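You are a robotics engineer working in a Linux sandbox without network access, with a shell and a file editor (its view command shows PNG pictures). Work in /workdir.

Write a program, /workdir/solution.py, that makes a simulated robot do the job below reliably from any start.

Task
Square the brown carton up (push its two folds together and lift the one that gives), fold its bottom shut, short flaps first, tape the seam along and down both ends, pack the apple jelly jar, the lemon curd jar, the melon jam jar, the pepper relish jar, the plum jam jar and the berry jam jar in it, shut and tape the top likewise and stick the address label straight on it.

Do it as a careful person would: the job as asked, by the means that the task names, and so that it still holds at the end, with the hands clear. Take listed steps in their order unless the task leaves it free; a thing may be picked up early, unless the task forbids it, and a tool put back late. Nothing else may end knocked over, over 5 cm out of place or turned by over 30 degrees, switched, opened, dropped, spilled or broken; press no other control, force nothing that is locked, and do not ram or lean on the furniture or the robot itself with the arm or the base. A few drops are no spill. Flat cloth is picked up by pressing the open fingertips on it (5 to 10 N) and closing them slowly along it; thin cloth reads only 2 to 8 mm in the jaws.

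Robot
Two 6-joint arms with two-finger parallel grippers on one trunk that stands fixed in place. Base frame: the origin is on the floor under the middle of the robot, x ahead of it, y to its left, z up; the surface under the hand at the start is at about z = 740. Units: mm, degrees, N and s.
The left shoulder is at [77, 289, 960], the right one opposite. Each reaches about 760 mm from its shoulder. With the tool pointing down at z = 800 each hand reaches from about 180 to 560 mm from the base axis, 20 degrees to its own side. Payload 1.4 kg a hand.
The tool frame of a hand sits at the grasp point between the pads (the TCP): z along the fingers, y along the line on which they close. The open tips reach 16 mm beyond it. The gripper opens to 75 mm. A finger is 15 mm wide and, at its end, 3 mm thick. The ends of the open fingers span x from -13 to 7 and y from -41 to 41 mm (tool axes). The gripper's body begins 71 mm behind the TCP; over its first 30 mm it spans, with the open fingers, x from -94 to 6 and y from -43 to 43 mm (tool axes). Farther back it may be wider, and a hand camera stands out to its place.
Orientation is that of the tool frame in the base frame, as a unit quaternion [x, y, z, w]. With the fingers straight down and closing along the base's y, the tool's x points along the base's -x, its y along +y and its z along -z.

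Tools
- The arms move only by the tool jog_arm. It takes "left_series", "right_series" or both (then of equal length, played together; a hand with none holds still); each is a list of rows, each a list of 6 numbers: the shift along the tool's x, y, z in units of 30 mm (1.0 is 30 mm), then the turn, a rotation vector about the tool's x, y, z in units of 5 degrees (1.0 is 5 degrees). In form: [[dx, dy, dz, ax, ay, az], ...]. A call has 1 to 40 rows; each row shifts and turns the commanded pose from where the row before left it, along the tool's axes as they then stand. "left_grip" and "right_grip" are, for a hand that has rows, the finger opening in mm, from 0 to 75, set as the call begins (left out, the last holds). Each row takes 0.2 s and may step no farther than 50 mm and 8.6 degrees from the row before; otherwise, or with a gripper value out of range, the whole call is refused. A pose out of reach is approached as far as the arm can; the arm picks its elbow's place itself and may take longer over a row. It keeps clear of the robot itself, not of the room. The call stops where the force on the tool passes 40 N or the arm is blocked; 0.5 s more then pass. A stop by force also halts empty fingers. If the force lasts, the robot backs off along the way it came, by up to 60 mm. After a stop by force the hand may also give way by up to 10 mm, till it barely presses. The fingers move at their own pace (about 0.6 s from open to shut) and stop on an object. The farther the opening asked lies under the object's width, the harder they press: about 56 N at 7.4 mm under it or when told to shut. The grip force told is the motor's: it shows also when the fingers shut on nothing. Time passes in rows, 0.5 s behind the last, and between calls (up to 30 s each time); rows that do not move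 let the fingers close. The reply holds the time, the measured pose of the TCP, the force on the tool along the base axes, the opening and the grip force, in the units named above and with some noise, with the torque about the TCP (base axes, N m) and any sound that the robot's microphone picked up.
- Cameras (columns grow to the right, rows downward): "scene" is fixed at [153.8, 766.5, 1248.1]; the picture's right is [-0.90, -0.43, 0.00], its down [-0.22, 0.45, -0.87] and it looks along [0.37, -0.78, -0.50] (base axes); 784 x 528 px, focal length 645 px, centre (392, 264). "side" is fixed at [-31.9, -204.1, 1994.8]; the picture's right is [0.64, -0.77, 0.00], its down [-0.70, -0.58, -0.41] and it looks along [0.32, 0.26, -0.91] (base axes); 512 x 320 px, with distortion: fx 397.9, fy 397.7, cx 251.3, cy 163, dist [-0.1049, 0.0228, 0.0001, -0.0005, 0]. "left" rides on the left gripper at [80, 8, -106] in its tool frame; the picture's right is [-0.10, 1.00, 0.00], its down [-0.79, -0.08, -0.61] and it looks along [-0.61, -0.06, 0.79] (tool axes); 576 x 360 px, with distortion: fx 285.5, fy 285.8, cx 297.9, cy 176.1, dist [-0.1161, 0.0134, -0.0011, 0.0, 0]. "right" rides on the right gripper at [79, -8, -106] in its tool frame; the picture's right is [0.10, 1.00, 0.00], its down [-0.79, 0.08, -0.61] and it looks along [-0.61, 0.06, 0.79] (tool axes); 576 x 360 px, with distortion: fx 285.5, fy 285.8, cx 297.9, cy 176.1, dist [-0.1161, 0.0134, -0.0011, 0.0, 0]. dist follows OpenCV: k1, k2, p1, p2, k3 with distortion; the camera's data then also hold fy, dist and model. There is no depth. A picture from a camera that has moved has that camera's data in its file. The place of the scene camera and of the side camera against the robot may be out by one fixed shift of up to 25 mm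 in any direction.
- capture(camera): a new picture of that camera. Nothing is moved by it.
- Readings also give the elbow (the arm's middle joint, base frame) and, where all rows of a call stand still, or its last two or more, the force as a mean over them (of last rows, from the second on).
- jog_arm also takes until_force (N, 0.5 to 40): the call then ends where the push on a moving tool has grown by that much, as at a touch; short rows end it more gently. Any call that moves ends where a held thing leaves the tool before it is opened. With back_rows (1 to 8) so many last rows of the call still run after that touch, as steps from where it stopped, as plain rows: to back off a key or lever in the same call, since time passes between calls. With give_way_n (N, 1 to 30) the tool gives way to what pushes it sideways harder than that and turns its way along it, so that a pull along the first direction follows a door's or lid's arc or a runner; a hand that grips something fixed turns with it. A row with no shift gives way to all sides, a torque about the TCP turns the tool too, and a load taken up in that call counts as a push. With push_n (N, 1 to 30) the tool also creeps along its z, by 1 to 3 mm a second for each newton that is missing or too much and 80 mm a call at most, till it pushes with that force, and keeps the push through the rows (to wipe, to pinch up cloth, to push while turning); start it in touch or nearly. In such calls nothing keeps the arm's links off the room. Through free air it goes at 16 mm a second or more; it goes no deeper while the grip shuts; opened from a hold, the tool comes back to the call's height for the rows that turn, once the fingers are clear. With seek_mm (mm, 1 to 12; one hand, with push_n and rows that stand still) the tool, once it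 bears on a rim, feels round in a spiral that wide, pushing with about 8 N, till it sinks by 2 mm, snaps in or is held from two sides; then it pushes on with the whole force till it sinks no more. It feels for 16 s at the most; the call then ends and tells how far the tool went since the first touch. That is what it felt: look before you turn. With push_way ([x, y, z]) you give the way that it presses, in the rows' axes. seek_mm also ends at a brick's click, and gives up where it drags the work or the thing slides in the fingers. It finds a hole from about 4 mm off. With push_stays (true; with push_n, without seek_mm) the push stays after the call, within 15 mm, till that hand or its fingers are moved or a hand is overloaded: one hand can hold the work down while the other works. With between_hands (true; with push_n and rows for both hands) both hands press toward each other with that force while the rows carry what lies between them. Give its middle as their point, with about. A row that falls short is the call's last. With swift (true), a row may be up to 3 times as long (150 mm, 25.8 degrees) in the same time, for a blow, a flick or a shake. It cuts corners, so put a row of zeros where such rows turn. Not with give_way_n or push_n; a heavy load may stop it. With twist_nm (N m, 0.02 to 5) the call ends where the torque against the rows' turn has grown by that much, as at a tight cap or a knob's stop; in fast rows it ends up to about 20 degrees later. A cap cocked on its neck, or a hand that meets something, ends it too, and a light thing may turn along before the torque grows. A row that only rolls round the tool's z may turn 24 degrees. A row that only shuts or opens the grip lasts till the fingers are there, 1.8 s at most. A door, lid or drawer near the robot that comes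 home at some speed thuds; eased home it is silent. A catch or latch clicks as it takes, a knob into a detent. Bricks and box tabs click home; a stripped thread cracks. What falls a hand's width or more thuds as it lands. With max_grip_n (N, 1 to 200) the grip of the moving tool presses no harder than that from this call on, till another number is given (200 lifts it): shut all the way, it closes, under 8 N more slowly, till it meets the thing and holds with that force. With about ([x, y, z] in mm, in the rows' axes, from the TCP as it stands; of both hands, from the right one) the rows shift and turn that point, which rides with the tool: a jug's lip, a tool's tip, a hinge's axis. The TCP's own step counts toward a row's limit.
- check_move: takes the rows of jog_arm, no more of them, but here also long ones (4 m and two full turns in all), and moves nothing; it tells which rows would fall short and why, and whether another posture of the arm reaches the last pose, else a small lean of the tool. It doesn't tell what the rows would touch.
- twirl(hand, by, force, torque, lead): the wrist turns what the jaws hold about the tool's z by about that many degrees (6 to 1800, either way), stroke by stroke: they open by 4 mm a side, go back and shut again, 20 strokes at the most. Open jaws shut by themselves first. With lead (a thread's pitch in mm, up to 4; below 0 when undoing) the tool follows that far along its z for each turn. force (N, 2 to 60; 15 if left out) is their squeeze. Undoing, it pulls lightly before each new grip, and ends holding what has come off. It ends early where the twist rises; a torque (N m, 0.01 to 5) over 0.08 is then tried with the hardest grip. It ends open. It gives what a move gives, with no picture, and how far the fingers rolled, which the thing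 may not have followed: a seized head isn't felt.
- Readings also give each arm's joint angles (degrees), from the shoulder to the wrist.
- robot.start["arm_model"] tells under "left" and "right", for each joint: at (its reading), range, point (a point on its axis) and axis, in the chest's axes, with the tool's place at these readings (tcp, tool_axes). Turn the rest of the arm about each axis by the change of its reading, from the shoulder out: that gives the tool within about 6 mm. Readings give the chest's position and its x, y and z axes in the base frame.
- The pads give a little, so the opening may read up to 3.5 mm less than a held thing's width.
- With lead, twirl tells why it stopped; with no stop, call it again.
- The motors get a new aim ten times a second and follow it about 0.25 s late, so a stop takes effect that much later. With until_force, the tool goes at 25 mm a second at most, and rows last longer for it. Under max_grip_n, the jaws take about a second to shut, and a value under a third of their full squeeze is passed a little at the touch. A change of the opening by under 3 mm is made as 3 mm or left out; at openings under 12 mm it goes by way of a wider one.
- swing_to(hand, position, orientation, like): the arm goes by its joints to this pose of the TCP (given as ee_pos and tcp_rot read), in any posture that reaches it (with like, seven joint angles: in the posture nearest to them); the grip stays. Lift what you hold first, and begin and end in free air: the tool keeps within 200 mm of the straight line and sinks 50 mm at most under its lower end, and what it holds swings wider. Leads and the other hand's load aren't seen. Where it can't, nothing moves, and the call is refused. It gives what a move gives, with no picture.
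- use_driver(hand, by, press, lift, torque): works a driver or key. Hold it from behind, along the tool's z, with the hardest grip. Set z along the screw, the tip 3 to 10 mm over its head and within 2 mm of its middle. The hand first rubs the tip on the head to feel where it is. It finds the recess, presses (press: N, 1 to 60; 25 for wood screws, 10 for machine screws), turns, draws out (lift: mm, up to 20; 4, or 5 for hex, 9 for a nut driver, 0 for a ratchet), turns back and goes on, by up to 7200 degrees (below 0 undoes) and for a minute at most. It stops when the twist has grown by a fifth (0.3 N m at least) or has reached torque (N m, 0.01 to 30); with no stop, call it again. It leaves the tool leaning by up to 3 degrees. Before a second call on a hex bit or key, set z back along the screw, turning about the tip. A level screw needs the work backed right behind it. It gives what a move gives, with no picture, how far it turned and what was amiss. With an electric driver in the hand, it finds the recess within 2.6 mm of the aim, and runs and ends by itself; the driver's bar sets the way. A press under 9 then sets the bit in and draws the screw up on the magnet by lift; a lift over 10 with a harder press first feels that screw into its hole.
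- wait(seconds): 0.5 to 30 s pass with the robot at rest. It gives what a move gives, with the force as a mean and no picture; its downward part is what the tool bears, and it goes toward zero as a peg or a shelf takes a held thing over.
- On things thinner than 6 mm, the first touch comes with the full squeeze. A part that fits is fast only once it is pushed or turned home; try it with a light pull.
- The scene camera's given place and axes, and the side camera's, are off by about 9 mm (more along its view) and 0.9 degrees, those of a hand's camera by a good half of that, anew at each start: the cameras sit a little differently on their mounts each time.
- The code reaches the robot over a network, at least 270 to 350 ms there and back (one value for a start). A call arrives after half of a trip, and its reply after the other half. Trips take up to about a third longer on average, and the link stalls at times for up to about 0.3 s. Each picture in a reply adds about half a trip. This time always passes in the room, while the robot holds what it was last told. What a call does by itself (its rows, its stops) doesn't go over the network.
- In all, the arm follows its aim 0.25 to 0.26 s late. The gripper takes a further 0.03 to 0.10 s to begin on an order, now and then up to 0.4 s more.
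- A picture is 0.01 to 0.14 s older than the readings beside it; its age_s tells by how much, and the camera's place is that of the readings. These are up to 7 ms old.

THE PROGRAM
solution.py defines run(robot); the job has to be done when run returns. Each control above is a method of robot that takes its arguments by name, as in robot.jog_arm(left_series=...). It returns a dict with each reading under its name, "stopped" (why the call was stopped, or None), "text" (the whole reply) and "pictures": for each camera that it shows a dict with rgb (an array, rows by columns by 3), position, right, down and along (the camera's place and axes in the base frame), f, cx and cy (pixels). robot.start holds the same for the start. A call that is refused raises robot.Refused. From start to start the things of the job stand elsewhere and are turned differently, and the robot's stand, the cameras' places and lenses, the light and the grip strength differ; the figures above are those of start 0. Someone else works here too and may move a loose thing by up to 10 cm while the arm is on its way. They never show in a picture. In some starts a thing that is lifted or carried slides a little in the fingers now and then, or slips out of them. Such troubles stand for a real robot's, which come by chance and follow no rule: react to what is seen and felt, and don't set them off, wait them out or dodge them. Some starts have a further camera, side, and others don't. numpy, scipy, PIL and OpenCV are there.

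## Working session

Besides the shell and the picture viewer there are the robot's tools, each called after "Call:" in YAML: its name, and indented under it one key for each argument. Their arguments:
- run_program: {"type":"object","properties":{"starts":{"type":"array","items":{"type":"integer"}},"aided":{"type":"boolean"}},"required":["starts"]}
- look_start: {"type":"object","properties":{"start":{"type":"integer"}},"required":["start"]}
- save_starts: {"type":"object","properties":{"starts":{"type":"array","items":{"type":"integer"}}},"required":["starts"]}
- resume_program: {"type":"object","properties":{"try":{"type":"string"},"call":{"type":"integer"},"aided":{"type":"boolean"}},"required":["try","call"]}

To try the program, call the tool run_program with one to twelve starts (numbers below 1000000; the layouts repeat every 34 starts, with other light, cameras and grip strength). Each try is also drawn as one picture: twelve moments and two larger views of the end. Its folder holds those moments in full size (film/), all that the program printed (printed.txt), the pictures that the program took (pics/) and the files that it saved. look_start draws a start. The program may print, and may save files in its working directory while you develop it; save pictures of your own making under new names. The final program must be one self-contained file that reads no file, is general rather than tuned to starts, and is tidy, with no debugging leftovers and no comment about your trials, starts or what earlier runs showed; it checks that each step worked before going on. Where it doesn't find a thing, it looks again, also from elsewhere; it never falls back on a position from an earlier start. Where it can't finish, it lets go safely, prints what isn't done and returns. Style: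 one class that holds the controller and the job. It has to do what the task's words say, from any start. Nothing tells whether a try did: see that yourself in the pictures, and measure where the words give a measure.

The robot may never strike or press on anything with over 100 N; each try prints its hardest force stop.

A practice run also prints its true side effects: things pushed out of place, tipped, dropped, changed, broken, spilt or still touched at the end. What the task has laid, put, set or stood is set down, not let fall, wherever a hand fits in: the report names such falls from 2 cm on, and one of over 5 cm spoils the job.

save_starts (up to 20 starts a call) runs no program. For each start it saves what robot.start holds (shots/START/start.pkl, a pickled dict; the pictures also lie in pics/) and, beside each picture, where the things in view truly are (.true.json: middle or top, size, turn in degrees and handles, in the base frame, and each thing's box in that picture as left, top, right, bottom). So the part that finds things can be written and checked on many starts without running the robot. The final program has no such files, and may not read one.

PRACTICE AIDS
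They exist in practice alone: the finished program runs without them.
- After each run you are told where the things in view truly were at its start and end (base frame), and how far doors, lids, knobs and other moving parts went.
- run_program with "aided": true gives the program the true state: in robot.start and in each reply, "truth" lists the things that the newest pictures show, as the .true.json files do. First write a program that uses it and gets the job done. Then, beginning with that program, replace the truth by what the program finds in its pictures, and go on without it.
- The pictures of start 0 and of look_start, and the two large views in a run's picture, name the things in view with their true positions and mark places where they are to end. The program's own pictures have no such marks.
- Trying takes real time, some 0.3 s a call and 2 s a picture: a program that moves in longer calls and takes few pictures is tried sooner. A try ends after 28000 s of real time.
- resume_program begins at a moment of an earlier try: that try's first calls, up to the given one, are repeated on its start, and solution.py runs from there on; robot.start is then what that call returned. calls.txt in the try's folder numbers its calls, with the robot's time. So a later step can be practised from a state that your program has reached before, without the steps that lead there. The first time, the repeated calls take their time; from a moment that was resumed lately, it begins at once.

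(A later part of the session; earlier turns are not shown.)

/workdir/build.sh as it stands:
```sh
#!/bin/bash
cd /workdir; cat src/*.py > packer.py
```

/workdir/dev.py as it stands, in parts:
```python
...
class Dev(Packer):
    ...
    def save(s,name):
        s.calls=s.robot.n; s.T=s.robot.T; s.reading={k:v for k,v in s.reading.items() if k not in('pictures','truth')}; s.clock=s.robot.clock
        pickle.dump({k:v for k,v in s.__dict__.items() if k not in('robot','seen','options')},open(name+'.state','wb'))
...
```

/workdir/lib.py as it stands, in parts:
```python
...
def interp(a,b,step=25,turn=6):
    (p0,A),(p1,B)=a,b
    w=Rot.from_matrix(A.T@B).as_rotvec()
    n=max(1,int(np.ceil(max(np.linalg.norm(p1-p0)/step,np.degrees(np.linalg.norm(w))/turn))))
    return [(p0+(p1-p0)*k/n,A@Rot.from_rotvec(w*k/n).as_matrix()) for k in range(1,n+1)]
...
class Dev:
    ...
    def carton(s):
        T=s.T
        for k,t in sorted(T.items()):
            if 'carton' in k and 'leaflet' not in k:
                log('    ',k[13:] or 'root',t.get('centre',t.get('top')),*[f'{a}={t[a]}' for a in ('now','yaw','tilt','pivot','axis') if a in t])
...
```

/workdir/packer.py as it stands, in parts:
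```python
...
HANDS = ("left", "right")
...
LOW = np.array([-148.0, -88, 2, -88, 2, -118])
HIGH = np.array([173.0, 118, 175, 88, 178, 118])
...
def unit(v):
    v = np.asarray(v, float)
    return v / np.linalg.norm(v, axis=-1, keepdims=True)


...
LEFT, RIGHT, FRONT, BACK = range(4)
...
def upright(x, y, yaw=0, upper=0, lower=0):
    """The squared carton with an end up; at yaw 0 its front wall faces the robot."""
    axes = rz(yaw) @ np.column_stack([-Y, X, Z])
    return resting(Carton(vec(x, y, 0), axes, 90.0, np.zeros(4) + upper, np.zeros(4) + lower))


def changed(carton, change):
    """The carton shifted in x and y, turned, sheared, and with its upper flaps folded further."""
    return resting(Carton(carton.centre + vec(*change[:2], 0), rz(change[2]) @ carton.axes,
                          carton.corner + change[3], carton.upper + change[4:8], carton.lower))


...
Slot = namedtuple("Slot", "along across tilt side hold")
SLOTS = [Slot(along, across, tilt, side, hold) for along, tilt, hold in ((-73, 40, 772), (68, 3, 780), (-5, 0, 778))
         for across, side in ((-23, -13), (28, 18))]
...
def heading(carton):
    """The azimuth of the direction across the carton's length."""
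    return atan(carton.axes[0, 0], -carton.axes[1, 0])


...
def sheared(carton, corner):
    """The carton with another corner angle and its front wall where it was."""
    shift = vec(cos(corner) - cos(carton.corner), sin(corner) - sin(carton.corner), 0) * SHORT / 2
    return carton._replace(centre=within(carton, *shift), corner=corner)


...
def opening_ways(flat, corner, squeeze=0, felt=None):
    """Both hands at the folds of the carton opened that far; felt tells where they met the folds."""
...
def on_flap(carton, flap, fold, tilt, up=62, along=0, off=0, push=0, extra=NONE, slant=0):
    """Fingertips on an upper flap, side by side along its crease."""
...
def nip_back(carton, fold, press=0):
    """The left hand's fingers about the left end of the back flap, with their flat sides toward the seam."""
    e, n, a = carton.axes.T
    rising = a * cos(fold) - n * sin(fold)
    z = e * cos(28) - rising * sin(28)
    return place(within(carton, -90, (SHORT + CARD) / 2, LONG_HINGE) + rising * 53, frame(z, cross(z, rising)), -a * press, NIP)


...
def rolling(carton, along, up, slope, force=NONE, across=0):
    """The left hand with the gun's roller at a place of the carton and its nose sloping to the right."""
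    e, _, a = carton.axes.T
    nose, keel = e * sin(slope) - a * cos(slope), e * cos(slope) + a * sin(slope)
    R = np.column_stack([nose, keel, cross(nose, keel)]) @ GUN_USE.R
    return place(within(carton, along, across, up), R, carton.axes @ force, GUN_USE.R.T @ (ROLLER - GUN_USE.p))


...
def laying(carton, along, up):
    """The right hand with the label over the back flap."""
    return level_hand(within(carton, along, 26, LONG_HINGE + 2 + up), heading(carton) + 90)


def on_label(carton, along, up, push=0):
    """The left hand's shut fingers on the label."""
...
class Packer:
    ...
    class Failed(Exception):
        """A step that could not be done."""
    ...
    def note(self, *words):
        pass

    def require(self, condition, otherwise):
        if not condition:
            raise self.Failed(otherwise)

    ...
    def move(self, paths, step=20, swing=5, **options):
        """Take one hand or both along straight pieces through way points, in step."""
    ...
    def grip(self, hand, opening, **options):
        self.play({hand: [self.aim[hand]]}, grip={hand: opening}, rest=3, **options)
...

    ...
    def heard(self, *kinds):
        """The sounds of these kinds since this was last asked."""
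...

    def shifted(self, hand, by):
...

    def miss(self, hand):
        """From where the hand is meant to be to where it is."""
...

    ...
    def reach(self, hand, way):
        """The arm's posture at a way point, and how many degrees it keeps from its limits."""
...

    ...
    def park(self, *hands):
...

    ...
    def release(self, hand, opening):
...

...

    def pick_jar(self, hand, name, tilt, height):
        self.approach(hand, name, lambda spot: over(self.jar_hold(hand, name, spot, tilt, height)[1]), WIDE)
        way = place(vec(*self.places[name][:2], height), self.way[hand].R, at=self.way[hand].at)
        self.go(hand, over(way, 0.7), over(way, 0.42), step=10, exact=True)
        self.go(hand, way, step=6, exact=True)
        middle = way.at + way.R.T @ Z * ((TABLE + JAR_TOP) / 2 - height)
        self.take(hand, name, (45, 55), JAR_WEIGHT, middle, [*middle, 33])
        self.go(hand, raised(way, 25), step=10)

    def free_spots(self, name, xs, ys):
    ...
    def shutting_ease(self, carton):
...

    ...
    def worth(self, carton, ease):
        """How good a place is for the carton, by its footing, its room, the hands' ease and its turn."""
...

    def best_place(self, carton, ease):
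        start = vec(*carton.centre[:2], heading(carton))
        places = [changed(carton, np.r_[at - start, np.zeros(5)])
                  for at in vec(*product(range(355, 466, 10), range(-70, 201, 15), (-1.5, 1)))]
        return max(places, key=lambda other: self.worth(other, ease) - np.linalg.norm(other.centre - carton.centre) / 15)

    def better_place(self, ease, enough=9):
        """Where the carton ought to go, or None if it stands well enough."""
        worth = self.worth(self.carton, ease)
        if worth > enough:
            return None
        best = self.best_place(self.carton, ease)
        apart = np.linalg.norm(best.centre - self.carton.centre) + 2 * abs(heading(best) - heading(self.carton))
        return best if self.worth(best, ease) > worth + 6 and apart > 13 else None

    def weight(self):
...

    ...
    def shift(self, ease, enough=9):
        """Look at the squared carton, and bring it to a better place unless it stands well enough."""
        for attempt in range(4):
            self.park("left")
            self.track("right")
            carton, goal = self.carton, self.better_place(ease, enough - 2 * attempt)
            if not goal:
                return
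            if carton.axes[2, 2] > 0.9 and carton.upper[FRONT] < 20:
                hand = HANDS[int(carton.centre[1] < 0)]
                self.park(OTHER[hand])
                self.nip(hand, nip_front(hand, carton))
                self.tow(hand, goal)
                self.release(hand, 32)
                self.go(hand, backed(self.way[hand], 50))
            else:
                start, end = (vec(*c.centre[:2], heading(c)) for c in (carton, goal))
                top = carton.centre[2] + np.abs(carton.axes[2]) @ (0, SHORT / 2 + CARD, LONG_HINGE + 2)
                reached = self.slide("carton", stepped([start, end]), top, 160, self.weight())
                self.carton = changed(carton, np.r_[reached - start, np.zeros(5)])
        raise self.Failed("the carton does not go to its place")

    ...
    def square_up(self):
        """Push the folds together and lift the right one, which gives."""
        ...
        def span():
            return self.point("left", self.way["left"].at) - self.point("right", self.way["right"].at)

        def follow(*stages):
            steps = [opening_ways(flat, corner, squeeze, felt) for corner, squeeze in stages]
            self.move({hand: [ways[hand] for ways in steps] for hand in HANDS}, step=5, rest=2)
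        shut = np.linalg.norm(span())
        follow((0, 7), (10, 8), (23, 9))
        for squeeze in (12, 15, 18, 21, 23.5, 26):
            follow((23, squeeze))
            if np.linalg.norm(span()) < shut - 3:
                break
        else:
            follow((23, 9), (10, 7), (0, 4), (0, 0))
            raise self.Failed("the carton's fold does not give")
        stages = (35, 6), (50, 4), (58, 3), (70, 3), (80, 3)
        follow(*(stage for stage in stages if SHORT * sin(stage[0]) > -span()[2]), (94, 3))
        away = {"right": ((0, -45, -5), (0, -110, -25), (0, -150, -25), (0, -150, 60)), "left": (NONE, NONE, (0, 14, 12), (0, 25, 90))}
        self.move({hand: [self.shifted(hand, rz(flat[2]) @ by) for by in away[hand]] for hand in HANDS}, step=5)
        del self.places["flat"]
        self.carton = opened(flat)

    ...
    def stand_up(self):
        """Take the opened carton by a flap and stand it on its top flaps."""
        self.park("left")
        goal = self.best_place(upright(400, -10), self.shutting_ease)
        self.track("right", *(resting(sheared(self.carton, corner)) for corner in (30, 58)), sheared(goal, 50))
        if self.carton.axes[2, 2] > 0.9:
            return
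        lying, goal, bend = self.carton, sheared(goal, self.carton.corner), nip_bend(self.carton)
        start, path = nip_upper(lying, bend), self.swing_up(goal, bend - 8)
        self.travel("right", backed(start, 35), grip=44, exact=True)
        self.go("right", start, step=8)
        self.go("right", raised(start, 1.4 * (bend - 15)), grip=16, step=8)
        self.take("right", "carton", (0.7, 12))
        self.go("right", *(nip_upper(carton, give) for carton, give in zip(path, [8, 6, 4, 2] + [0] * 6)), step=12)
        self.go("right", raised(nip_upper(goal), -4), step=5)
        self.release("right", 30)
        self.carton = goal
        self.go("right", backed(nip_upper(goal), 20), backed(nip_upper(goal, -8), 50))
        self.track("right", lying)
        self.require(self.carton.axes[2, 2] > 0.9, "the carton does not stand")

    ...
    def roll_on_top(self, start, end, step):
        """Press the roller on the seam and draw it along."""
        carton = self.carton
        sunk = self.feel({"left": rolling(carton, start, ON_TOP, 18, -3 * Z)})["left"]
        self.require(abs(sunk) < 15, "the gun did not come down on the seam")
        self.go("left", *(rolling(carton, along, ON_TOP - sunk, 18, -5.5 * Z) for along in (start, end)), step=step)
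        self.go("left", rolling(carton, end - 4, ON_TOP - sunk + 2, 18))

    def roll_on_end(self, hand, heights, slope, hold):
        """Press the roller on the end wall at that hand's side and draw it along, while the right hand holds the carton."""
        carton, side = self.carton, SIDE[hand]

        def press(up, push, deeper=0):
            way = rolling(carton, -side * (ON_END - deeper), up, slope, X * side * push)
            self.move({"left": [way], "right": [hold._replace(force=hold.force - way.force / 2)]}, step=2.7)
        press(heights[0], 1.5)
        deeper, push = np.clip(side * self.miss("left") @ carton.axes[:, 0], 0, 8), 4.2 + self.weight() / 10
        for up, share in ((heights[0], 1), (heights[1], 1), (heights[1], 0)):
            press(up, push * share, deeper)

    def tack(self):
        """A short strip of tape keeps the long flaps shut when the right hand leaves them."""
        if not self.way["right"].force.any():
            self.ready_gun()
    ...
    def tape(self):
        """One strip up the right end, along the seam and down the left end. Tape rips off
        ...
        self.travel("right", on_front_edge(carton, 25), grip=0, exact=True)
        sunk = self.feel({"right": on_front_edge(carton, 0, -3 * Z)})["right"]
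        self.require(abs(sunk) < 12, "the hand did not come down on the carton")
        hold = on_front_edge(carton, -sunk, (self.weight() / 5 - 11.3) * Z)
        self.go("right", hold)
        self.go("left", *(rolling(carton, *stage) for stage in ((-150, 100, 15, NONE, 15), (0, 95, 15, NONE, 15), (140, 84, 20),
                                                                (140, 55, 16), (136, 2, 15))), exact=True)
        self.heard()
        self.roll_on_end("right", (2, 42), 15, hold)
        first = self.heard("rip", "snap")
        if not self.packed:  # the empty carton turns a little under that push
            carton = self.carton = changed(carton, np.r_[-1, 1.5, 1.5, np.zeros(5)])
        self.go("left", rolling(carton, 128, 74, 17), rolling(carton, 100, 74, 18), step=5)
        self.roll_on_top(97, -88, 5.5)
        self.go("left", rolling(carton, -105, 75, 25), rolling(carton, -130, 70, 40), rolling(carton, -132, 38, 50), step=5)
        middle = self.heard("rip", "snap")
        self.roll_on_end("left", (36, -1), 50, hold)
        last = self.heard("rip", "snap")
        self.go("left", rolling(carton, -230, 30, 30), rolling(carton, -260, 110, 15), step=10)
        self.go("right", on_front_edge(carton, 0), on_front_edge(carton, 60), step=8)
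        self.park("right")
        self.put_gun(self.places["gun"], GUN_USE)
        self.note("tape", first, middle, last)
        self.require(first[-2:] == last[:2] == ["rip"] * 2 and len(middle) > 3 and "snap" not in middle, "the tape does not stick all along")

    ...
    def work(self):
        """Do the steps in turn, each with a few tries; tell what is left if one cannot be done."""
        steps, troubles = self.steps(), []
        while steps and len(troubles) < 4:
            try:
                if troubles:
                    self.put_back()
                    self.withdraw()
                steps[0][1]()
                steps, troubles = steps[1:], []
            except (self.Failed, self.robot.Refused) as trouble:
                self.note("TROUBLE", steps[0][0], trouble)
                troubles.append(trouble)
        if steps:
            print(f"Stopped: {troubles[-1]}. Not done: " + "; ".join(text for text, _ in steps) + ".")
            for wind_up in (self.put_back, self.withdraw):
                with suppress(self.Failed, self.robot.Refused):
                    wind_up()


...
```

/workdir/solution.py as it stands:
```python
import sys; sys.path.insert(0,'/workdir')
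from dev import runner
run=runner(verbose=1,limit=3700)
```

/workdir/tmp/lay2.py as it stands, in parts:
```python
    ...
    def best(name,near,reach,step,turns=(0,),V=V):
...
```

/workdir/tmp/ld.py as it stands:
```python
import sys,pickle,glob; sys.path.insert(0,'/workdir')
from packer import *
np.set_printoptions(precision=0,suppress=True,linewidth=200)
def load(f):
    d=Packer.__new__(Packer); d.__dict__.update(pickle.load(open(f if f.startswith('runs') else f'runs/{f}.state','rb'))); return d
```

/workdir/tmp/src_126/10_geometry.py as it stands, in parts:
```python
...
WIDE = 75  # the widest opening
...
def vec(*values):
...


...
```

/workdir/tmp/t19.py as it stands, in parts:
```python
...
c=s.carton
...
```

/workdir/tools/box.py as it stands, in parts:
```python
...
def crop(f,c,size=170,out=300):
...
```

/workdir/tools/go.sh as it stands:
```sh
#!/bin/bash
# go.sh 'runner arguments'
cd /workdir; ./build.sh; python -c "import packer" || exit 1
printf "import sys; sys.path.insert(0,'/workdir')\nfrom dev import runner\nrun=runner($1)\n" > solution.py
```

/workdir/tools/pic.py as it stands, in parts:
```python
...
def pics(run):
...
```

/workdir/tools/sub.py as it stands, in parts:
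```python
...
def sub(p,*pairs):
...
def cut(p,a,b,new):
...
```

```bash
cd /workdir; cat > tools/tp.py <<'E'
import sys,re,glob
for f in sorted(glob.glob(f'runs/{sys.argv[1]}_start*/log.txt')):
    T=open(f).read()
    for m in re.finditer(r'== (9|17) tape.*?(?=MARK|\Z)',T,re.S):
        b=m[0]; E=re.findall(r'E \d+ track \[(.*?)\]',b); Tt=re.findall(r'T track \[(.*?)\]',b); Te=re.findall(r'T end \[(.*?)\]',b)
        if not(E and Tt): continue
        e,t=[list(map(float,x[-1].split())) for x in (E,Tt)]
        P=re.findall(r'press:\d+ l \[(.*?)\] miss \[(.*?)\]',b); P=[(list(map(float,p.split())),list(map(float,q.split()))) for p,q in P]
        print(f[9:-8].ljust(8),m[1].ljust(2),'err',[round(a-b) for a,b in zip(e,t)],'feel',re.findall(r"feel \{'\w+': (.*?)\}",b),'|',*[f'{p[1]-e[1]:.0f},{p[2]-e[2]:.0f}' for p,q in P],'| moved',[round(float(a)-b) for a,b in zip(Te[-1].split(),t)][:2] if Te else '')
E
python tools/tp.py 126; python tools/tp.py 122
```

```text
start11  9  err [-1, 0, 1] feel ['-1.5', '1.7'] | -126,-0 -126,-0 -115,60 -117,62 116,40 115,38 115,7 116,7 | moved [2, 1]
start11  17 err [-2, 1, 2] feel ['-0.0', '3.4'] | -130,1 -129,0 -127,36 -127,38 114,40 110,41 110,3 115,-1 | moved [0, 1]
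start13  9  err [0, 0, 1] feel ['-4.8', '3.1'] | -124,-6 -122,-7 -119,32 -124,40 121,39 120,39 120,-1 121,-3 | moved [-1, 3]
start13  17 err [-1, 0, 2] feel ['-4.6', '3.8'] | -121,-2 -121,-2 -121,36 -120,38 117,38 115,40 115,2 117,1 | moved [0, 0]
start14  9  err [1, 4, 1] feel ['-6.0', '7.1'] | -123,-2 -123,-1 -114,52 -118,53 117,38 116,35 116,4 116,1 | moved [2, 2]
start14  17 err [0, 4, 2] feel ['-4.8', '3.1'] | -124,-0 -122,0 -120,38 -124,41 120,38 119,40 118,2 118,0 | moved [0, 1]
start15  9  err [0, 1, 1] feel ['-3.1', '2.5'] | -124,-3 -123,-3 -119,49 -120,50 122,41 121,42 121,10 122,7 | moved [-2, 2]
start15  17 err [0, 0, 2] feel ['-2.1', '1.9'] | -123,-1 -122,-1 -120,36 -122,38 118,38 116,40 116,2 117,1 | moved [0, 1]
start16  9  err [-1, 3, 1] feel ['-3.2', '6.0'] | -125,1 -125,1 -124,42 -123,48 116,40 114,38 114,5 114,3 | moved [2, 0]
start16  17 err [-2, 2, 2] feel ['-1.5', '3.8'] | -124,1 -123,-0 -122,37 -122,38 117,37 115,38 115,-1 116,-1 | moved [0, 0]
start19  9  err [-1, -2, 1] feel ['-4.4', '3.4'] | -116,-8 -117,-8 -109,52 -113,49 125,30 125,30 125,-1 126,-4 | moved [4, 1]
start22  9  err [2, 1, 1] feel ['-6.3', '0.4'] | -123,-4 -122,-4 -117,41 -119,45 121,33 120,34 120,-0 121,-2 | moved [1, 4]
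start22  17 err [0, 0, 2] feel ['-4.5', '3.8'] | -124,-3 -123,-3 -121,31 -121,34 116,32 114,32 114,-3 114,-3 | moved [0, 0]
start23  9  err [1, 1, 1] feel ['-4.5', '6.3'] | -122,-3 -121,-2 -117,37 -119,42 125,37 125,37 124,4 125,1 | moved [0, 3]
start23  17 err [-1, 1, 2] feel ['-3.0', '4.5'] | -122,-1 -121,-1 -119,36 -120,37 119,39 118,40 117,4 118,1 | moved [0, 0]
start6   9  err [-1, 1, 1] feel ['-3.1', '3.8'] | -125,-1 -125,-1 -119,54 -121,54 116,46 114,44 113,11 115,8 | moved [3, -1]
start6   17 err [-2, 1, 2] feel ['-1.7', '6.8'] | -127,-1 -126,-0 -125,38 -125,39 115,33 113,36 113,-1 114,-3 | moved [1, 1]
start8   9  err [3, 1, 1] feel ['-7.9', '8.3'] | -122,-5 -121,-5 -114,50 -116,52 117,42 85,61 73,56 89,56 | moved [0, 1]
start8   17 err [1, -1, 2] feel ['-6.7', '2.2'] | -119,-1 -117,-0 -116,38 -117,39 124,39 123,40 122,1 123,0 | moved [0, 0]
start12  9  err [0, 1, 1] feel ['-4.1', '6.5'] | -125,-2 -125,-1 -124,37 -123,42 115,38 114,35 114,3 116,0 | moved [2, 1]
start21  9  err [1, -1, 1] feel ['-2.5', '4.5'] | -124,-2 -123,-2 -116,51 -119,53 120,35 119,34 119,1 120,-2 | moved [0, 2]
start21  17 err [2, 0, 2] feel ['-2.2', '-2.1', '-2.4', '-2.2'] | | moved 
start4   9  err [-1, 2, 1] feel ['-1.9', '3.9'] | -123,-1 -123,-1 -118,52 -121,53 115,52 85,66 74,61 86,61 | moved [2, 1]
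start4   17 err [-1, 2, 2] feel ['-0.1', '7.0'] | -124,-2 -124,-2 -123,34 -122,37 115,37 112,38 113,2 113,1 | moved [0, 0]
start5   9  err [2, -1, 1] feel ['-5.1', '-3.8'] | -126,-3 -124,-3 -123,52 -122,52 121,38 120,38 119,5 120,2 | moved [2, 1]
start5   17 err [3, 0, 2] feel ['-3.5', '-3.3', '-3.7', '2.7'] | -128,2 -128,-3 -127,-0 -126,-0 -125,37 -126,38 115,36 113,38 113,-2 114,-4 | moved [1, 0]
```

```bash
cd /workdir; python - <<'E'
import sys,glob,pickle,json; sys.path.insert(0,'/workdir/tools'); sys.path.insert(0,'/workdir')
from pic import pics
from box import crop
from packer import *
from PIL import Image, ImageDraw
tiles=[]
for n in (6,8,11,13,14,15,16,19,22,23):
    run=f'126_start{n}'; P=pics(run)
    D=pickle.load(open(sorted(glob.glob(f'runs/{run}/10_*.state'))[0],'rb')); c=D['carton'].centre
    k=max(k for k in P if k<=D['calls'] and 'scene' in P[k]); im=crop(P[k],c,150,240); ImageDraw.Draw(im).text((2,2),f'{n} {k}',fill='yellow'); tiles.append(im)
# right end views: any picture whose camera lies to the right of the carton, after the top is taped
for n in (6,8,11,13,14,15,16,22,23):
    run=f'126_start{n}'; P=pics(run)
    D=pickle.load(open(f'runs/{run}/18.state','rb')); c=D['carton'].centre; best=[]
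    for k,f in P.items():
        if k>D['calls']:
            J=json.load(open(f[:-3]+'json')); d=unit(np.array(J['position'])-c)
            im=crop(f,c-(0,105,0),110,240)
            if im and J['position'][1]<c[1]-115: best.append((unit(np.array(J['position'])-c+(0,105,0))[1],k,im))
    if best:
        _,k,im=min(best,key=lambda b:b[0]); ImageDraw.Draw(im).text((2,2),f'R {n} {k}',fill='yellow'); tiles.append(im)
W=5; m=Image.new('RGB',(240*W,240*((len(tiles)+W-1)//W)))
for i,im in enumerate(tiles): m.paste(im,(i%W*240,i//W*240))
m.save('tmp/m.png')
E
```

```text
(no output)
```

View /workdir/tmp/m.png

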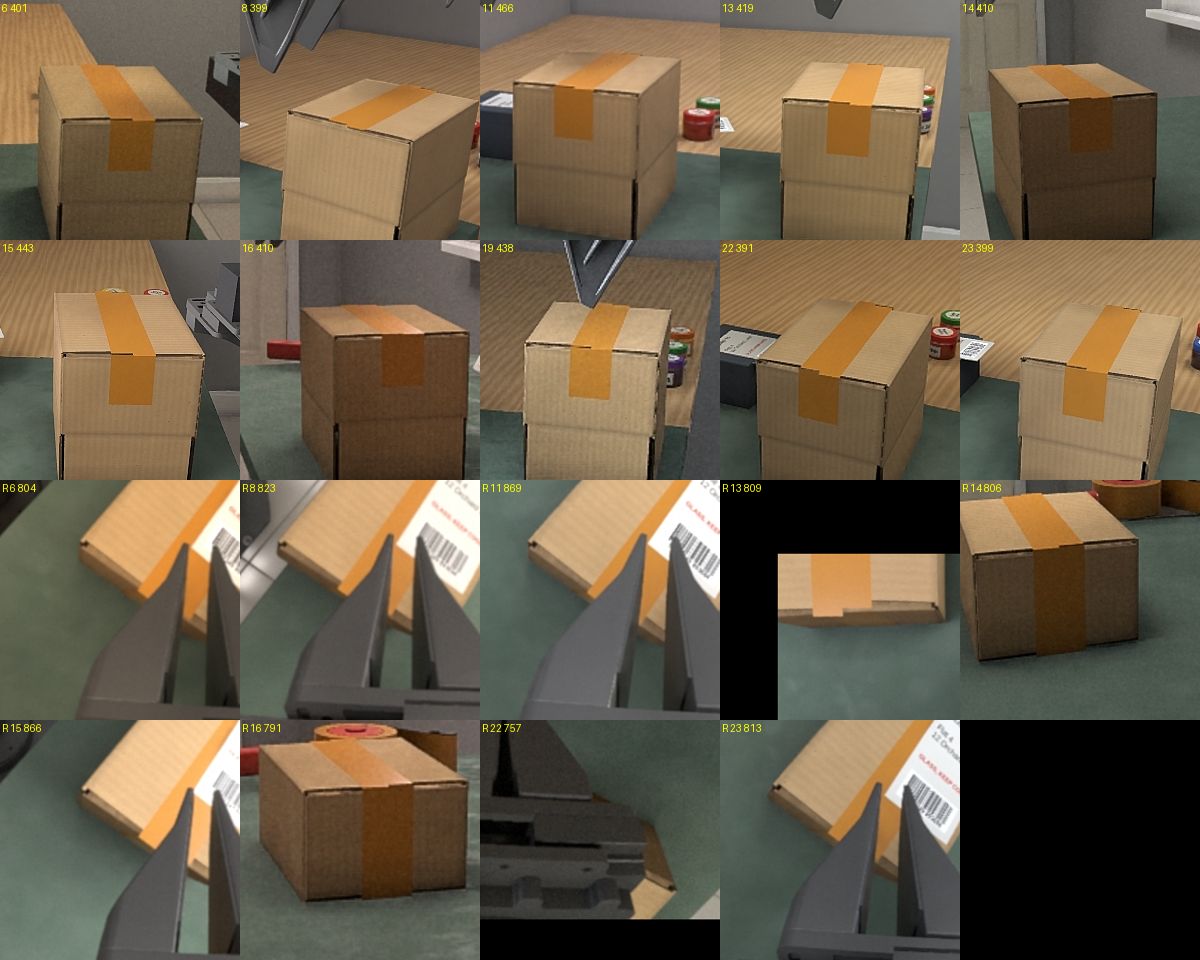

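```bash
cd /workdir; cat tools/sub.py; sed -n 1,25p src/10_geometry.py; python - <<'E'
import sys; sys.path.insert(0,'tools')
from sub import *
sub('70','''        """Press the roller on the seam and draw it along."""''','''        """Press the roller on the seam and draw it along; gives how much lower than thought the seam ended."""''',
'''        self.go("left", rolling(carton, end - 4, ON_TOP - sunk + 2, 18))
''','''        lower = sunk - self.miss("left")[2]
        self.go("left", rolling(carton, end - 4, ON_TOP - sunk + 2, 18))
        return np.clip(lower, -6, 9)
''',
'''        """Press the roller on the end wall at that hand's side and draw it along, while the right hand holds the carton."""''',
'''        """Press the roller on the end wall at that hand's side and draw it along, while the right hand
        holds the carton. False if the roller did not bear on the wall."""''',
'''step=2.7)
        press(heights[0], 1.5)
        deeper, push = np.clip(side * self.miss("left") @ carton.axes[:, 0], 0, 8), 4.2 + self.weight() / 10
        for up, share in ((heights[0], 1), (heights[1], 1), (heights[1], 0)):
            press(up, push * share, deeper)
''','''step=2.7)
            return side * self.miss("left") @ carton.axes[:, 0]
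        deeper, push = np.clip(press(heights[0], 1.5), 0, 8), 4.2 + self.weight() / 10
        bears = press(heights[0], push, deeper) < 16
        if bears:
            press(heights[1], push, deeper)
        press(heights[1] if bears else heights[0], 0, deeper)
        return bears
''',
'''        self.roll_on_end("right", (2, 42), 15, hold)
        first = self.heard("rip", "snap")
''','''        sticks = self.roll_on_end("right", (2, 42), 15, hold) and self.heard("rip", "snap")[-2:] == ["rip"] * 2
''',
'''        self.roll_on_top(97, -88, 5.5)
        self.go("left", rolling(carton, -105, 75, 25), rolling(carton, -130, 70, 40), rolling(carton, -132, 38, 50), step=5)
        middle = self.heard("rip", "snap")
        self.roll_on_end("left", (36, -1), 50, hold)
        last = self.heard("rip", "snap")
''','''        lower = self.roll_on_top(97, -88, 5.5)
        for up in (36 - lower, 27 - lower):
            self.go("left", rolling(carton, -105, 75, 25), rolling(carton, -130, 70, 40), rolling(carton, -132, up, 50), step=5, exact=True)
            along_seam += self.heard("rip", "snap")
            if bears := self.roll_on_end("left", (up, -lower), 50, hold):
                break
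        self.note("tape", sticks, along_seam, bears, self.sounds)
        sticks = sticks and len(along_seam) > 3 and "snap" not in along_seam and bears and self.heard("rip", "snap")[:2] == ["rip"] * 2
''',
'''        lower = self.roll_on_top(97, -88, 5.5)
''','''        lower, along_seam = self.roll_on_top(97, -88, 5.5), []
''',
'''        self.note("tape", first, middle, last)
        self.require(first[-2:] == last[:2] == ["rip"] * 2 and len(middle) > 3 and "snap" not in middle, "the tape does not stick all along")''',
'''        self.require(sticks, "the tape does not stick all along")''')
sub('65','''        for squeeze in (12, 15, 18, 21, 23.5, 26):
            follow((23, squeeze))
''','''        slipped = np.linalg.norm(span()) < shut - 30
        for squeeze in () if slipped else (12, 15, 18, 21, 23.5, 26):
            follow((23, squeeze))
''','''raise self.Failed("the carton's fold does not give")''','''raise self.Failed("a finger slipped off the carton's fold" if slipped else "the carton's fold does not give")''',
'''        self.park("left")
        goal = self.best_place(upright(400, -10), self.shutting_ease)
''','''        if not self.carton:
            self.square_up()
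        self.park("left")
        goal = self.best_place(upright(400, -10), self.shutting_ease)
''','''        if self.carton.axes[2, 2] > 0.9:
            return
        lying,''','''        if self.carton.axes[2, 2] > 0.9:
            return
        if self.carton.corner < 15:
            self.places["flat"], self.carton = vec(*self.carton.centre[:2], heading(self.carton)), None
            raise self.Failed("the carton is still flat")
        lying,''')
cut('62','''    def best_place''','''    def better_place''','''    def best_place(self, carton, ease):
        """The best place nearby; one counts the more if the places beside it are good too."""
        start = vec(*carton.centre[:2], heading(carton))
        grid = range(355, 466, 10), range(-70, 201, 15), (-1.5, 1)
        places = [changed(carton, np.r_[at - start, np.zeros(5)]) for at in vec(*product(*grid))]
        worths = np.reshape([self.worth(other, ease) for other in places], [*map(len, grid)])
        worths = 0.6 * worths + 0.4 * minimum_filter(worths, (1, 3, 3))
        return places[np.argmax(worths.ravel() - [np.linalg.norm(other.centre - carton.centre) / 15 for other in places])]

''')
sub('60','''        self.go(hand, way, step=6, exact=True)
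        middle =''','''        self.go(hand, way, step=6, exact=True)
        if tilt > 60 and 24 < self.grip(hand, 18, max_grip_n=20) < 47:
            self.draw_nearer(hand, name)
            raise self.Failed(f"the fingertips only caught the near side of the {name}")
        middle =''',
'''    def pick_jar(''','''    def draw_nearer(self, hand, name):
        """Draw a jar that is pinched at arm's length over the table, and let it go."""
        back = -45 * unit(self.way[hand].R[:, 2] * (1, 1, 0))
        self.go(hand, self.shifted(hand, back), step=5)
        self.places[name] = self.places[name] + 0.8 * back
        self.release(hand, WIDE)

    def pick_jar(''')
sub('80','len(troubles) < 4','len(troubles) < 8')
sub('39','''heading(carton) + 90)


def on_label''','''heading(carton) + 89)


def on_label''')
E
grep -n "ndimage" src/*.py; sed -n '/^def hand_balls/,/^def arm_balls/p' src/30_shapes.py
```

```text
import glob
def _p(p): return p if p.startswith('/') else ('/workdir/'+p if '.' in p else glob.glob(f'/workdir/src/{p}*')[0])
def sub(p,*pairs):
    p=_p(p); s=open(p).read()
    if pairs and isinstance(pairs[0],str): pairs=list(zip(pairs[::2],pairs[1::2]))
    for a,b in pairs:
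        assert a in s,(p,a); assert s.count(a)==1,('many',p,a); s=s.replace(a,b)
    open(p,'w').write(s)
def cut(p,a,b,new):
    "replace from the start of a up to the start of b (None: end of file)"
    p=_p(p); s=open(p).read(); i=s.index(a); j=s.index(b,i+1) if b else len(s); open(p,'w').write(s[:i]+new+s[j:])
"""Erect a flat carton, tape its bottom, pack six jars in it, tape its top and label it."""
import re
from collections import namedtuple
from contextlib import suppress
from functools import lru_cache, partial
from itertools import product, takewhile

import cv2
import numpy as np
from scipy import ndimage
from scipy.optimize import least_squares
from scipy.sparse.csgraph import dijkstra
from scipy.spatial.distance import cdist
from scipy.spatial.transform import Rotation

# ---------------------------------------------------------------- the robot (mm, degrees, N)

HANDS = ("left", "right")
OTHER = {"left": "right", "right": "left"}
SIDE = {"left": 1, "right": -1}
LOW = np.array([-148.0, -88, 2, -88, 2, -118])
HIGH = np.array([173.0, 118, 175, 88, 178, 118])
UPPER_ARM, WRIST_LINK = 264.0, 74.0
FOREARM = np.array([245.0, 0, 60])
HAND_OFFSET = np.array([44.0, 0, 166.3])
src/10_geometry.py:10:from scipy import ndimage
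src/36_vision.py:84:    return ramp(darkest - ndimage.maximum_filter(darkest, 31), -0.42, -0.22) * ramp(darkest, 4.2, 4.6)
src/36_vision.py:143:    tops = (score == ndimage.maximum_filter(score, 5)) & (score > 0)
src/36_vision.py:162:    inside = ndimage.uniform_filter1d(tone_at(view, tone, across), 5, axis=1)
src/36_vision.py:164:    colour = ndimage.gaussian_filter1d(np.sqrt(colour + 4), 1.2, axis=1)
src/36_vision.py:167:    crest = slope == ndimage.maximum_filter1d(slope, 3, axis=1)
src/50_seeing.py:197:        total = sum(ndimage.maximum_filter(score, (1, 3, 3)) + score for score, _ in results)
def hand_balls(hand, opening):
    """Balls (x, y, z, radius) that fill the fingers, the gripper and the camera, in tool axes."""
    finger = [(-3, 1, 9, 8), (-5, 3, -8, 10), (-7, 5, -28, 13), (-28, 6, -38, 12), (-8, 8, -48, 14),
              (-50, 8, -54, 13), (-10, 24, -68, 16), (-44, 22, -68, 16), (-78, 22, -68, 16)]
    balls = [(x, s * (opening / 2 + y), z, r) for x, y, z, r in finger for s in (-1, 1)]
    balls += [(x, y, -87, 21) for x in (-14, -44, -74) for y in (-24, 24)]
    side = 8 * SIDE[hand]
    return np.array(balls + [(-44, 0, -120, 32), (-44, 0, -160, 34), (12, side, -135, 14),
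                             (45, side, -128, 12), (80, side, -115, 22)], float)


def moved(balls, p, R):
    return np.column_stack([p + balls[:, :3] @ R.T, balls[:, 3]])


def arm_balls(hand, q, balls):
```

```bash
cd /workdir; python - <<'E'
import sys; sys.path.insert(0,'tools')
from sub import *
sub('62','0.4 * minimum_filter','0.4 * ndimage.minimum_filter')
cut('65','''        def follow(*stages):''','''        stages = (35, 6)''','''        def follow(*stages):
            """Take both hands through pairs of corner angle and squeeze; gives how far apart they end."""
            steps = [opening_ways(flat, corner, squeeze, felt) for corner, squeeze in stages]
            self.move({hand: [ways[hand] for ways in steps] for hand in HANDS}, step=5, rest=2)
            return np.linalg.norm(span())
        shut = np.linalg.norm(span())
        slipped = follow((0, 7), (10, 8), (23, 9)) < shut - 30
        if slipped or not any(follow((23, squeeze)) < shut - 3 for squeeze in (12, 15, 18, 21, 23.5, 26)):
            follow((23, 9), (10, 7), (0, 4), (0, 0))
            raise self.Failed("a finger slipped off the carton's fold" if slipped else "the carton's fold does not give")
''')
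sub('39','(68, 3, 780)','(68, 2, 784)')
E
./build.sh; python tmp/t19.py | tail -1; (python tools/fake.py 19 24 25 27 28 > tmp/f1.txt 2>&1 &  python tools/fake.py 29 30 31 32 33 > tmp/f2.txt 2>&1; wait); cat tmp/f1.txt tmp/f2.txt | cut -c1-260
```

```text
[415. -25. 866.] 18 -2.225666169653522
19
cpu 71 calls 560 rows 5961 pics 79
   fold the top's long flaps: cpu 2 calls 30 {'reach': (-8, ['push:1956', 'fold_front_flap:1959'])} 
24
cpu 72 calls 573 rows 6009 pics 82
   move the jars aside: cpu 4 calls 91 {'reach': (0, ['travel:1217', 'clear_table:1664'])} 
   set the carton upright: cpu 10 calls 20 {'reach': (1, ['travel:1217', 'inspect:1303'])} 
   fold the top's long flaps: cpu 2 calls 30 {'reach': (-2, ['push:1956', 'fold_front_flap:1959'])} 
25
cpu 59 calls 538 rows 5797 pics 76
   fold the top's long flaps: cpu 1 calls 30 {'reach': (-8, ['push:1956', 'fold_front_flap:1959'])} 
27
cpu 73 calls 571 rows 6087 pics 80
   fold the top's long flaps: cpu 2 calls 30 {'reach': (-8, ['push:1956', 'fold_front_flap:1959'])} 
28
cpu 56 calls 538 rows 5817 pics 76
   fold the top's long flaps: cpu 1 calls 30 {'reach': (-8, ['push:1956', 'fold_front_flap:1959'])} 
29
cpu 63 calls 549 rows 5843 pics 78
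   fold the top's long flaps: cpu 2 calls 30 {'reach': (-8, ['push:1956', 'fold_front_flap:1959'])} 
30
cpu 61 calls 549 rows 5890 pics 78
   move the jars aside: cpu 5 calls 78 {'label': (0, ['pick_jar:1616', 'clear_table:1663'])} 
   fold the top's long flaps: cpu 2 calls 30 {'reach': (-8, ['push:1956', 'fold_front_flap:1959'])} 
31
cpu 58 calls 538 rows 5796 pics 76
   fold the top's long flaps: cpu 1 calls 30 {'reach': (-8, ['push:1956', 'fold_front_flap:1959'])} 
32
cpu 57 calls 538 rows 5745 pics 76
   set the carton upright: cpu 6 calls 9 {'reach': (-3, ['quarter_turn:2154', 'set_upright:2163']), 'label': (0, ['quarter_turn:2155', 'set_upright:2163'])} 
   fold the top's long flaps: cpu 2 calls 30 {'reach': (-6, ['push:1956', 'fold_front_flap:1959'])} 
33
cpu 61 calls 549 rows 5872 pics 78
   fold the top's long flaps: cpu 1 calls 30 {'reach': (-8, ['push:1956', 'fold_front_flap:1959'])} 
   stick the label on: cpu 1 calls 26 {'reach': (-1, ['peel_label:2192', 'stick_label:2197'])} 
```

```bash
cd /workdir; cat > tmp/t1.py <<'E'
import sys; sys.path.insert(0,'/workdir/tmp')
from ld import *
for run in ('126_start8/15','126_start8/7','126_start16/15'):
    s=load(run); print(run,s.carton.centre)
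    for dx,dy in ((0,0),(-15,0),(15,0),(0,20),(0,-20)):
        c=changed(s.carton,np.r_[dx,dy,0,np.zeros(5)])
        out=[]
        for fold in (0,18,42,65,80,92):
            w=on_flap(c, FRONT, fold, np.interp(fold, (0, 90), (35, 22)), 62, -30)
            q,m=s.reach('right',w); out.append(f'{m:.0f}(j{np.argmin(np.minimum(q-LOW,HIGH-q))+1})')
        print('  ',dx,dy,out, round(s.worth(c,s.shutting_ease)), round(s.worth(c,s.packing_ease)))
E
python tmp/t1.py; grep -c "out of reach" runs/126_start*/log.txt; grep -h -B0 "out of reach" runs/126_start{8,16,22}/log.txt | cut -c1-200
```

```text
126_start8/15 [405.  76. 794.]
   0 0 ['27(j4)', '24(j4)', '20(j4)', '17(j4)', '16(j4)', '15(j4)'] 17 -54
   -15 0 ['28(j4)', '25(j4)', '22(j4)', '19(j4)', '18(j4)', '18(j4)'] 10 -39
   15 0 ['26(j4)', '23(j4)', '19(j4)', '15(j4)', '13(j4)', '12(j4)'] 16 -69
   0 20 ['23(j4)', '20(j4)', '16(j4)', '12(j4)', '10(j4)', '9(j4)'] 12 -77
   0 -20 ['30(j4)', '28(j4)', '24(j4)', '22(j4)', '20(j4)', '20(j4)'] 12 -32
126_start8/7 [435. -51. 866.]
   0 0 ['35(j4)', '32(j4)', '29(j4)', '27(j4)', '26(j4)', '26(j4)'] 15 15
   -15 0 ['36(j4)', '33(j4)', '30(j4)', '28(j4)', '28(j4)', '28(j4)'] 8 8
   15 0 ['34(j4)', '31(j4)', '27(j4)', '25(j4)', '24(j4)', '24(j4)'] 12 9
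   0 20 ['32(j4)', '29(j4)', '26(j4)', '24(j4)', '23(j4)', '23(j4)'] 13 11
   0 -20 ['37(j4)', '34(j4)', '31(j4)', '29(j4)', '28(j4)', '28(j4)'] 3 17
126_start16/15 [427.  44. 794.]
   0 0 ['29(j4)', '26(j4)', '22(j4)', '18(j4)', '17(j4)', '16(j4)'] 18 -53
   -15 0 ['30(j4)', '27(j4)', '23(j4)', '21(j4)', '19(j4)', '19(j4)'] 16 -37
   15 0 ['27(j4)', '24(j4)', '20(j4)', '16(j4)', '14(j4)', '13(j4)'] 16 -69
   0 20 ['25(j4)', '22(j4)', '17(j4)', '14(j4)', '12(j4)', '11(j4)'] 13 -74
   0 -20 ['32(j4)', '29(j4)', '25(j4)', '22(j4)', '21(j4)', '20(j4)'] 13 -32
runs/126_start11/log.txt:0
runs/126_start13/log.txt:0
runs/126_start14/log.txt:0
runs/126_start15/log.txt:0
runs/126_start16/log.txt:0
runs/126_start19/log.txt:0
runs/126_start22/log.txt:0
runs/126_start23/log.txt:0
runs/126_start3/log.txt:0
runs/126_start6/log.txt:0
runs/126_start8/log.txt:0
runs/126_start9/log.txt:0
```

```bash
cd /workdir; sed -n 1950,1960p packer.py | cut -c1-170; cp packer.py tmp/packer_new.py; mkdir -p tmp/old; cat tmp/src_126/*.py > tmp/old/packer.py; sed "s#sys.path.insert(0,'/workdir')#sys.path.insert(0,'/workdir/tmp/old')#" tools/fake.py > tmp/old/fake.py; (python tools/fake.py -v u16 25 > tmp/f1.txt 2>&1 & python tmp/old/fake.py -v u16 25 > tmp/f2.txt 2>&1; wait); cat tmp/f1.txt tmp/f2.txt | cut -c1-200
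```

```text
        self.go("right", raised(pushing(0, off=22), 38), pushing(0, off=22), grip=50, exact=True)

        def push(*stages, more=1.0):
            """Harder pushes come with a pull that squares the carton, which frees the short flaps' edges."""
            ways = [pushing(*stage) for stage in stages]
            ways = [way._replace(force=way.force * more + e * (more - 1) * 4) for way in ways]
            self.move({"right": ways, "left": [hold._replace(force=hold.force - 0.8 * way.force * (1, 1, 0)) for way in ways]}, step=6)
            return self.miss("right") @ n > -17 and self.miss("right")[2] < 10
        for more in (1, 1.4, 1.9):
            if push((0, 1), (8, 3), (18, 5.5), (30, 7), (42, 6.5), more=more) and push((65, 8), (80, 8), (92, 9)):
                break
25
cpu 57 calls 444 rows 4766 pics 63
   find the things: cpu 0 calls 2 {} 
   move the jars aside: cpu 4 calls 78 {} 
   square the carton up: cpu 15 calls 24 {} carton [460.  91. 796.]
   stand the carton up: cpu 5 calls 13 {} carton [373. -94. 866.]
   lay the tape gun ready: cpu 2 calls 14 {} carton [373. -94. 866.]
   fold the bottom's right flap: cpu 1 calls 16 {} carton [395. -40. 866.]
   fold the bottom's left flap: cpu 1 calls 16 {} carton [395. -40. 866.]
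   fold the bottom's long flaps: cpu 2 calls 30 {} carton [395. -40. 866.]
   tack the bottom: cpu 0 calls 13 {} carton [395. -40. 866.]
   tape the bottom: cpu 1 calls 31 {} carton [394. -38. 866.]
   tip the carton over: cpu 7 calls 20 {} carton [400.   0. 819.]
   set the carton upright: cpu 6 calls 9 {} carton [380. -20. 794.]
   pack the jars: cpu 8 calls 114 {} carton [380. -20. 794.]
   fold the top's right flap: cpu 3 calls 18 {} carton [415.  50. 794.]
   fold the top's left flap: cpu 1 calls 16 {} carton [415.  50. 794.]
   fold the top's long flaps: cpu 1 calls 30 {'reach': (-8, ['push:1956', 'fold_front_flap:1959'])} carton [415.  50. 794.]
25
cpu 55 calls 432 rows 4675 pics 61
   find the things: cpu 0 calls 2 {} 
   move the jars aside: cpu 4 calls 78 {} 
   square the carton up: cpu 15 calls 24 {} carton [460.  91. 796.]
   stand the carton up: cpu 5 calls 13 {} carton [373. -94. 866.]
   lay the tape gun ready: cpu 2 calls 14 {} carton [373. -94. 866.]
   fold the bottom's right flap: cpu 1 calls 16 {} carton [395. -40. 866.]
   fold the bottom's left flap: cpu 1 calls 16 {} carton [395. -40. 866.]
   fold the bottom's long flaps: cpu 2 calls 30 {} carton [395. -40. 866.]
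   tack the bottom: cpu 0 calls 13 {} carton [395. -40. 866.]
   tape the bottom: cpu 1 calls 30 {} carton [394. -38. 866.]
   tip the carton over: cpu 6 calls 9 {'reach': (-3, ['quarter_turn:2131', 'tip_over:2137'])} carton [400.  -0. 819.]
   set the carton upright: cpu 6 calls 9 {} carton [400. -20. 794.]
   pack the jars: cpu 7 calls 114 {} carton [400. -20. 794.]
   fold the top's right flap: cpu 3 calls 18 {} carton [445.  35. 794.]
   fold the top's left flap: cpu 1 calls 16 {} carton [445.  35. 794.]
   fold the top's long flaps: cpu 2 calls 30 {'reach': (-2, ['push:1940', 'fold_front_flap:1943'])} carton [445.  35. 794.]
```

```bash
cd /workdir; cat > tmp/t1.py <<'E'
import sys; sys.path.insert(0,'/workdir/tmp')
from ld import *
for n in (6,8,11,13,14,15,16,22,23):
    s=load(f'126_start{n}/16'); c=s.carton; out=[]
    for fold in (40,75,86):
        q,m=s.reach('left',nip_back(c,fold)); out.append(f'{m:.0f}(j{np.argmin(np.minimum(q-LOW,HIGH-q))+1})')
    print(n,c.centre,round(heading(c)),out,load(f'126_start{n}/12').carton.centre)
s.error['left']*=0
for x in (395,405,415,430,445):
    row=[]
    for y in (20,35,50,65,80,95):
        c=upright(x,y,lower=90); c=sheared(c,90); row.append(f"{s.reach('left',nip_back(c,86))[1]:4.0f}/{s.shutting_ease(c):3.0f}")
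    print(x,*row)
E
python tmp/t1.py
```

```text
6 [429.  52. 794.] -1 ['25(j5)', '17(j4)', '-1(j4)'] [400. -20. 794.]
8 [402.  85. 794.] 1 ['22(j5)', '16(j4)', '-7(j4)'] [400. -20. 794.]
11 [419.  49. 794.] -2 ['24(j5)', '15(j4)', '-4(j4)'] [360. -20. 794.]
13 [433.  58. 794.] 1 ['25(j5)', '13(j4)', '-5(j4)'] [400. -20. 794.]
14 [410.  77. 794.] -1 ['22(j5)', '16(j4)', '-6(j4)'] [400.   0. 794.]
15 [424.  57. 794.] 0 ['25(j5)', '14(j4)', '-5(j4)'] [400. -20. 794.]
16 [429.  49. 794.] 0 ['25(j5)', '14(j4)', '-4(j4)'] [400. -20. 794.]
22 [422.  71. 794.] 1 ['23(j5)', '16(j4)', '-5(j4)'] [400. -20. 794.]
23 [412.  73. 794.] 1 ['24(j5)', '14(j4)', '-6(j4)'] [380. -20. 794.]
395  -12/  3  -11/  8  -11/ 12  -10/ 16   -9/ 17   -7/ 12
405   -9/  4   -9/  9   -9/ 13   -8/ 17   -7/ 16   -5/  8
415   -7/  5   -7/ 10   -6/ 14   -6/ 18   -5/ 13   -3/  3
430   -4/  7   -4/ 11   -3/ 15   -3/ 14   -2/  6   -0/-14
445   -1/  9   -1/ 13   -0/ 15    0/  8    1/-11    2/-26
```

```bash
cd /workdir; tools/go.sh "verbose=1,limit=3900"; cat solution.py; rm -rf tmp/src_127; cp -r src tmp/src_127
```

```text
import sys; sys.path.insert(0,'/workdir')
from dev import runner
run=runner(verbose=1,limit=3900)
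```

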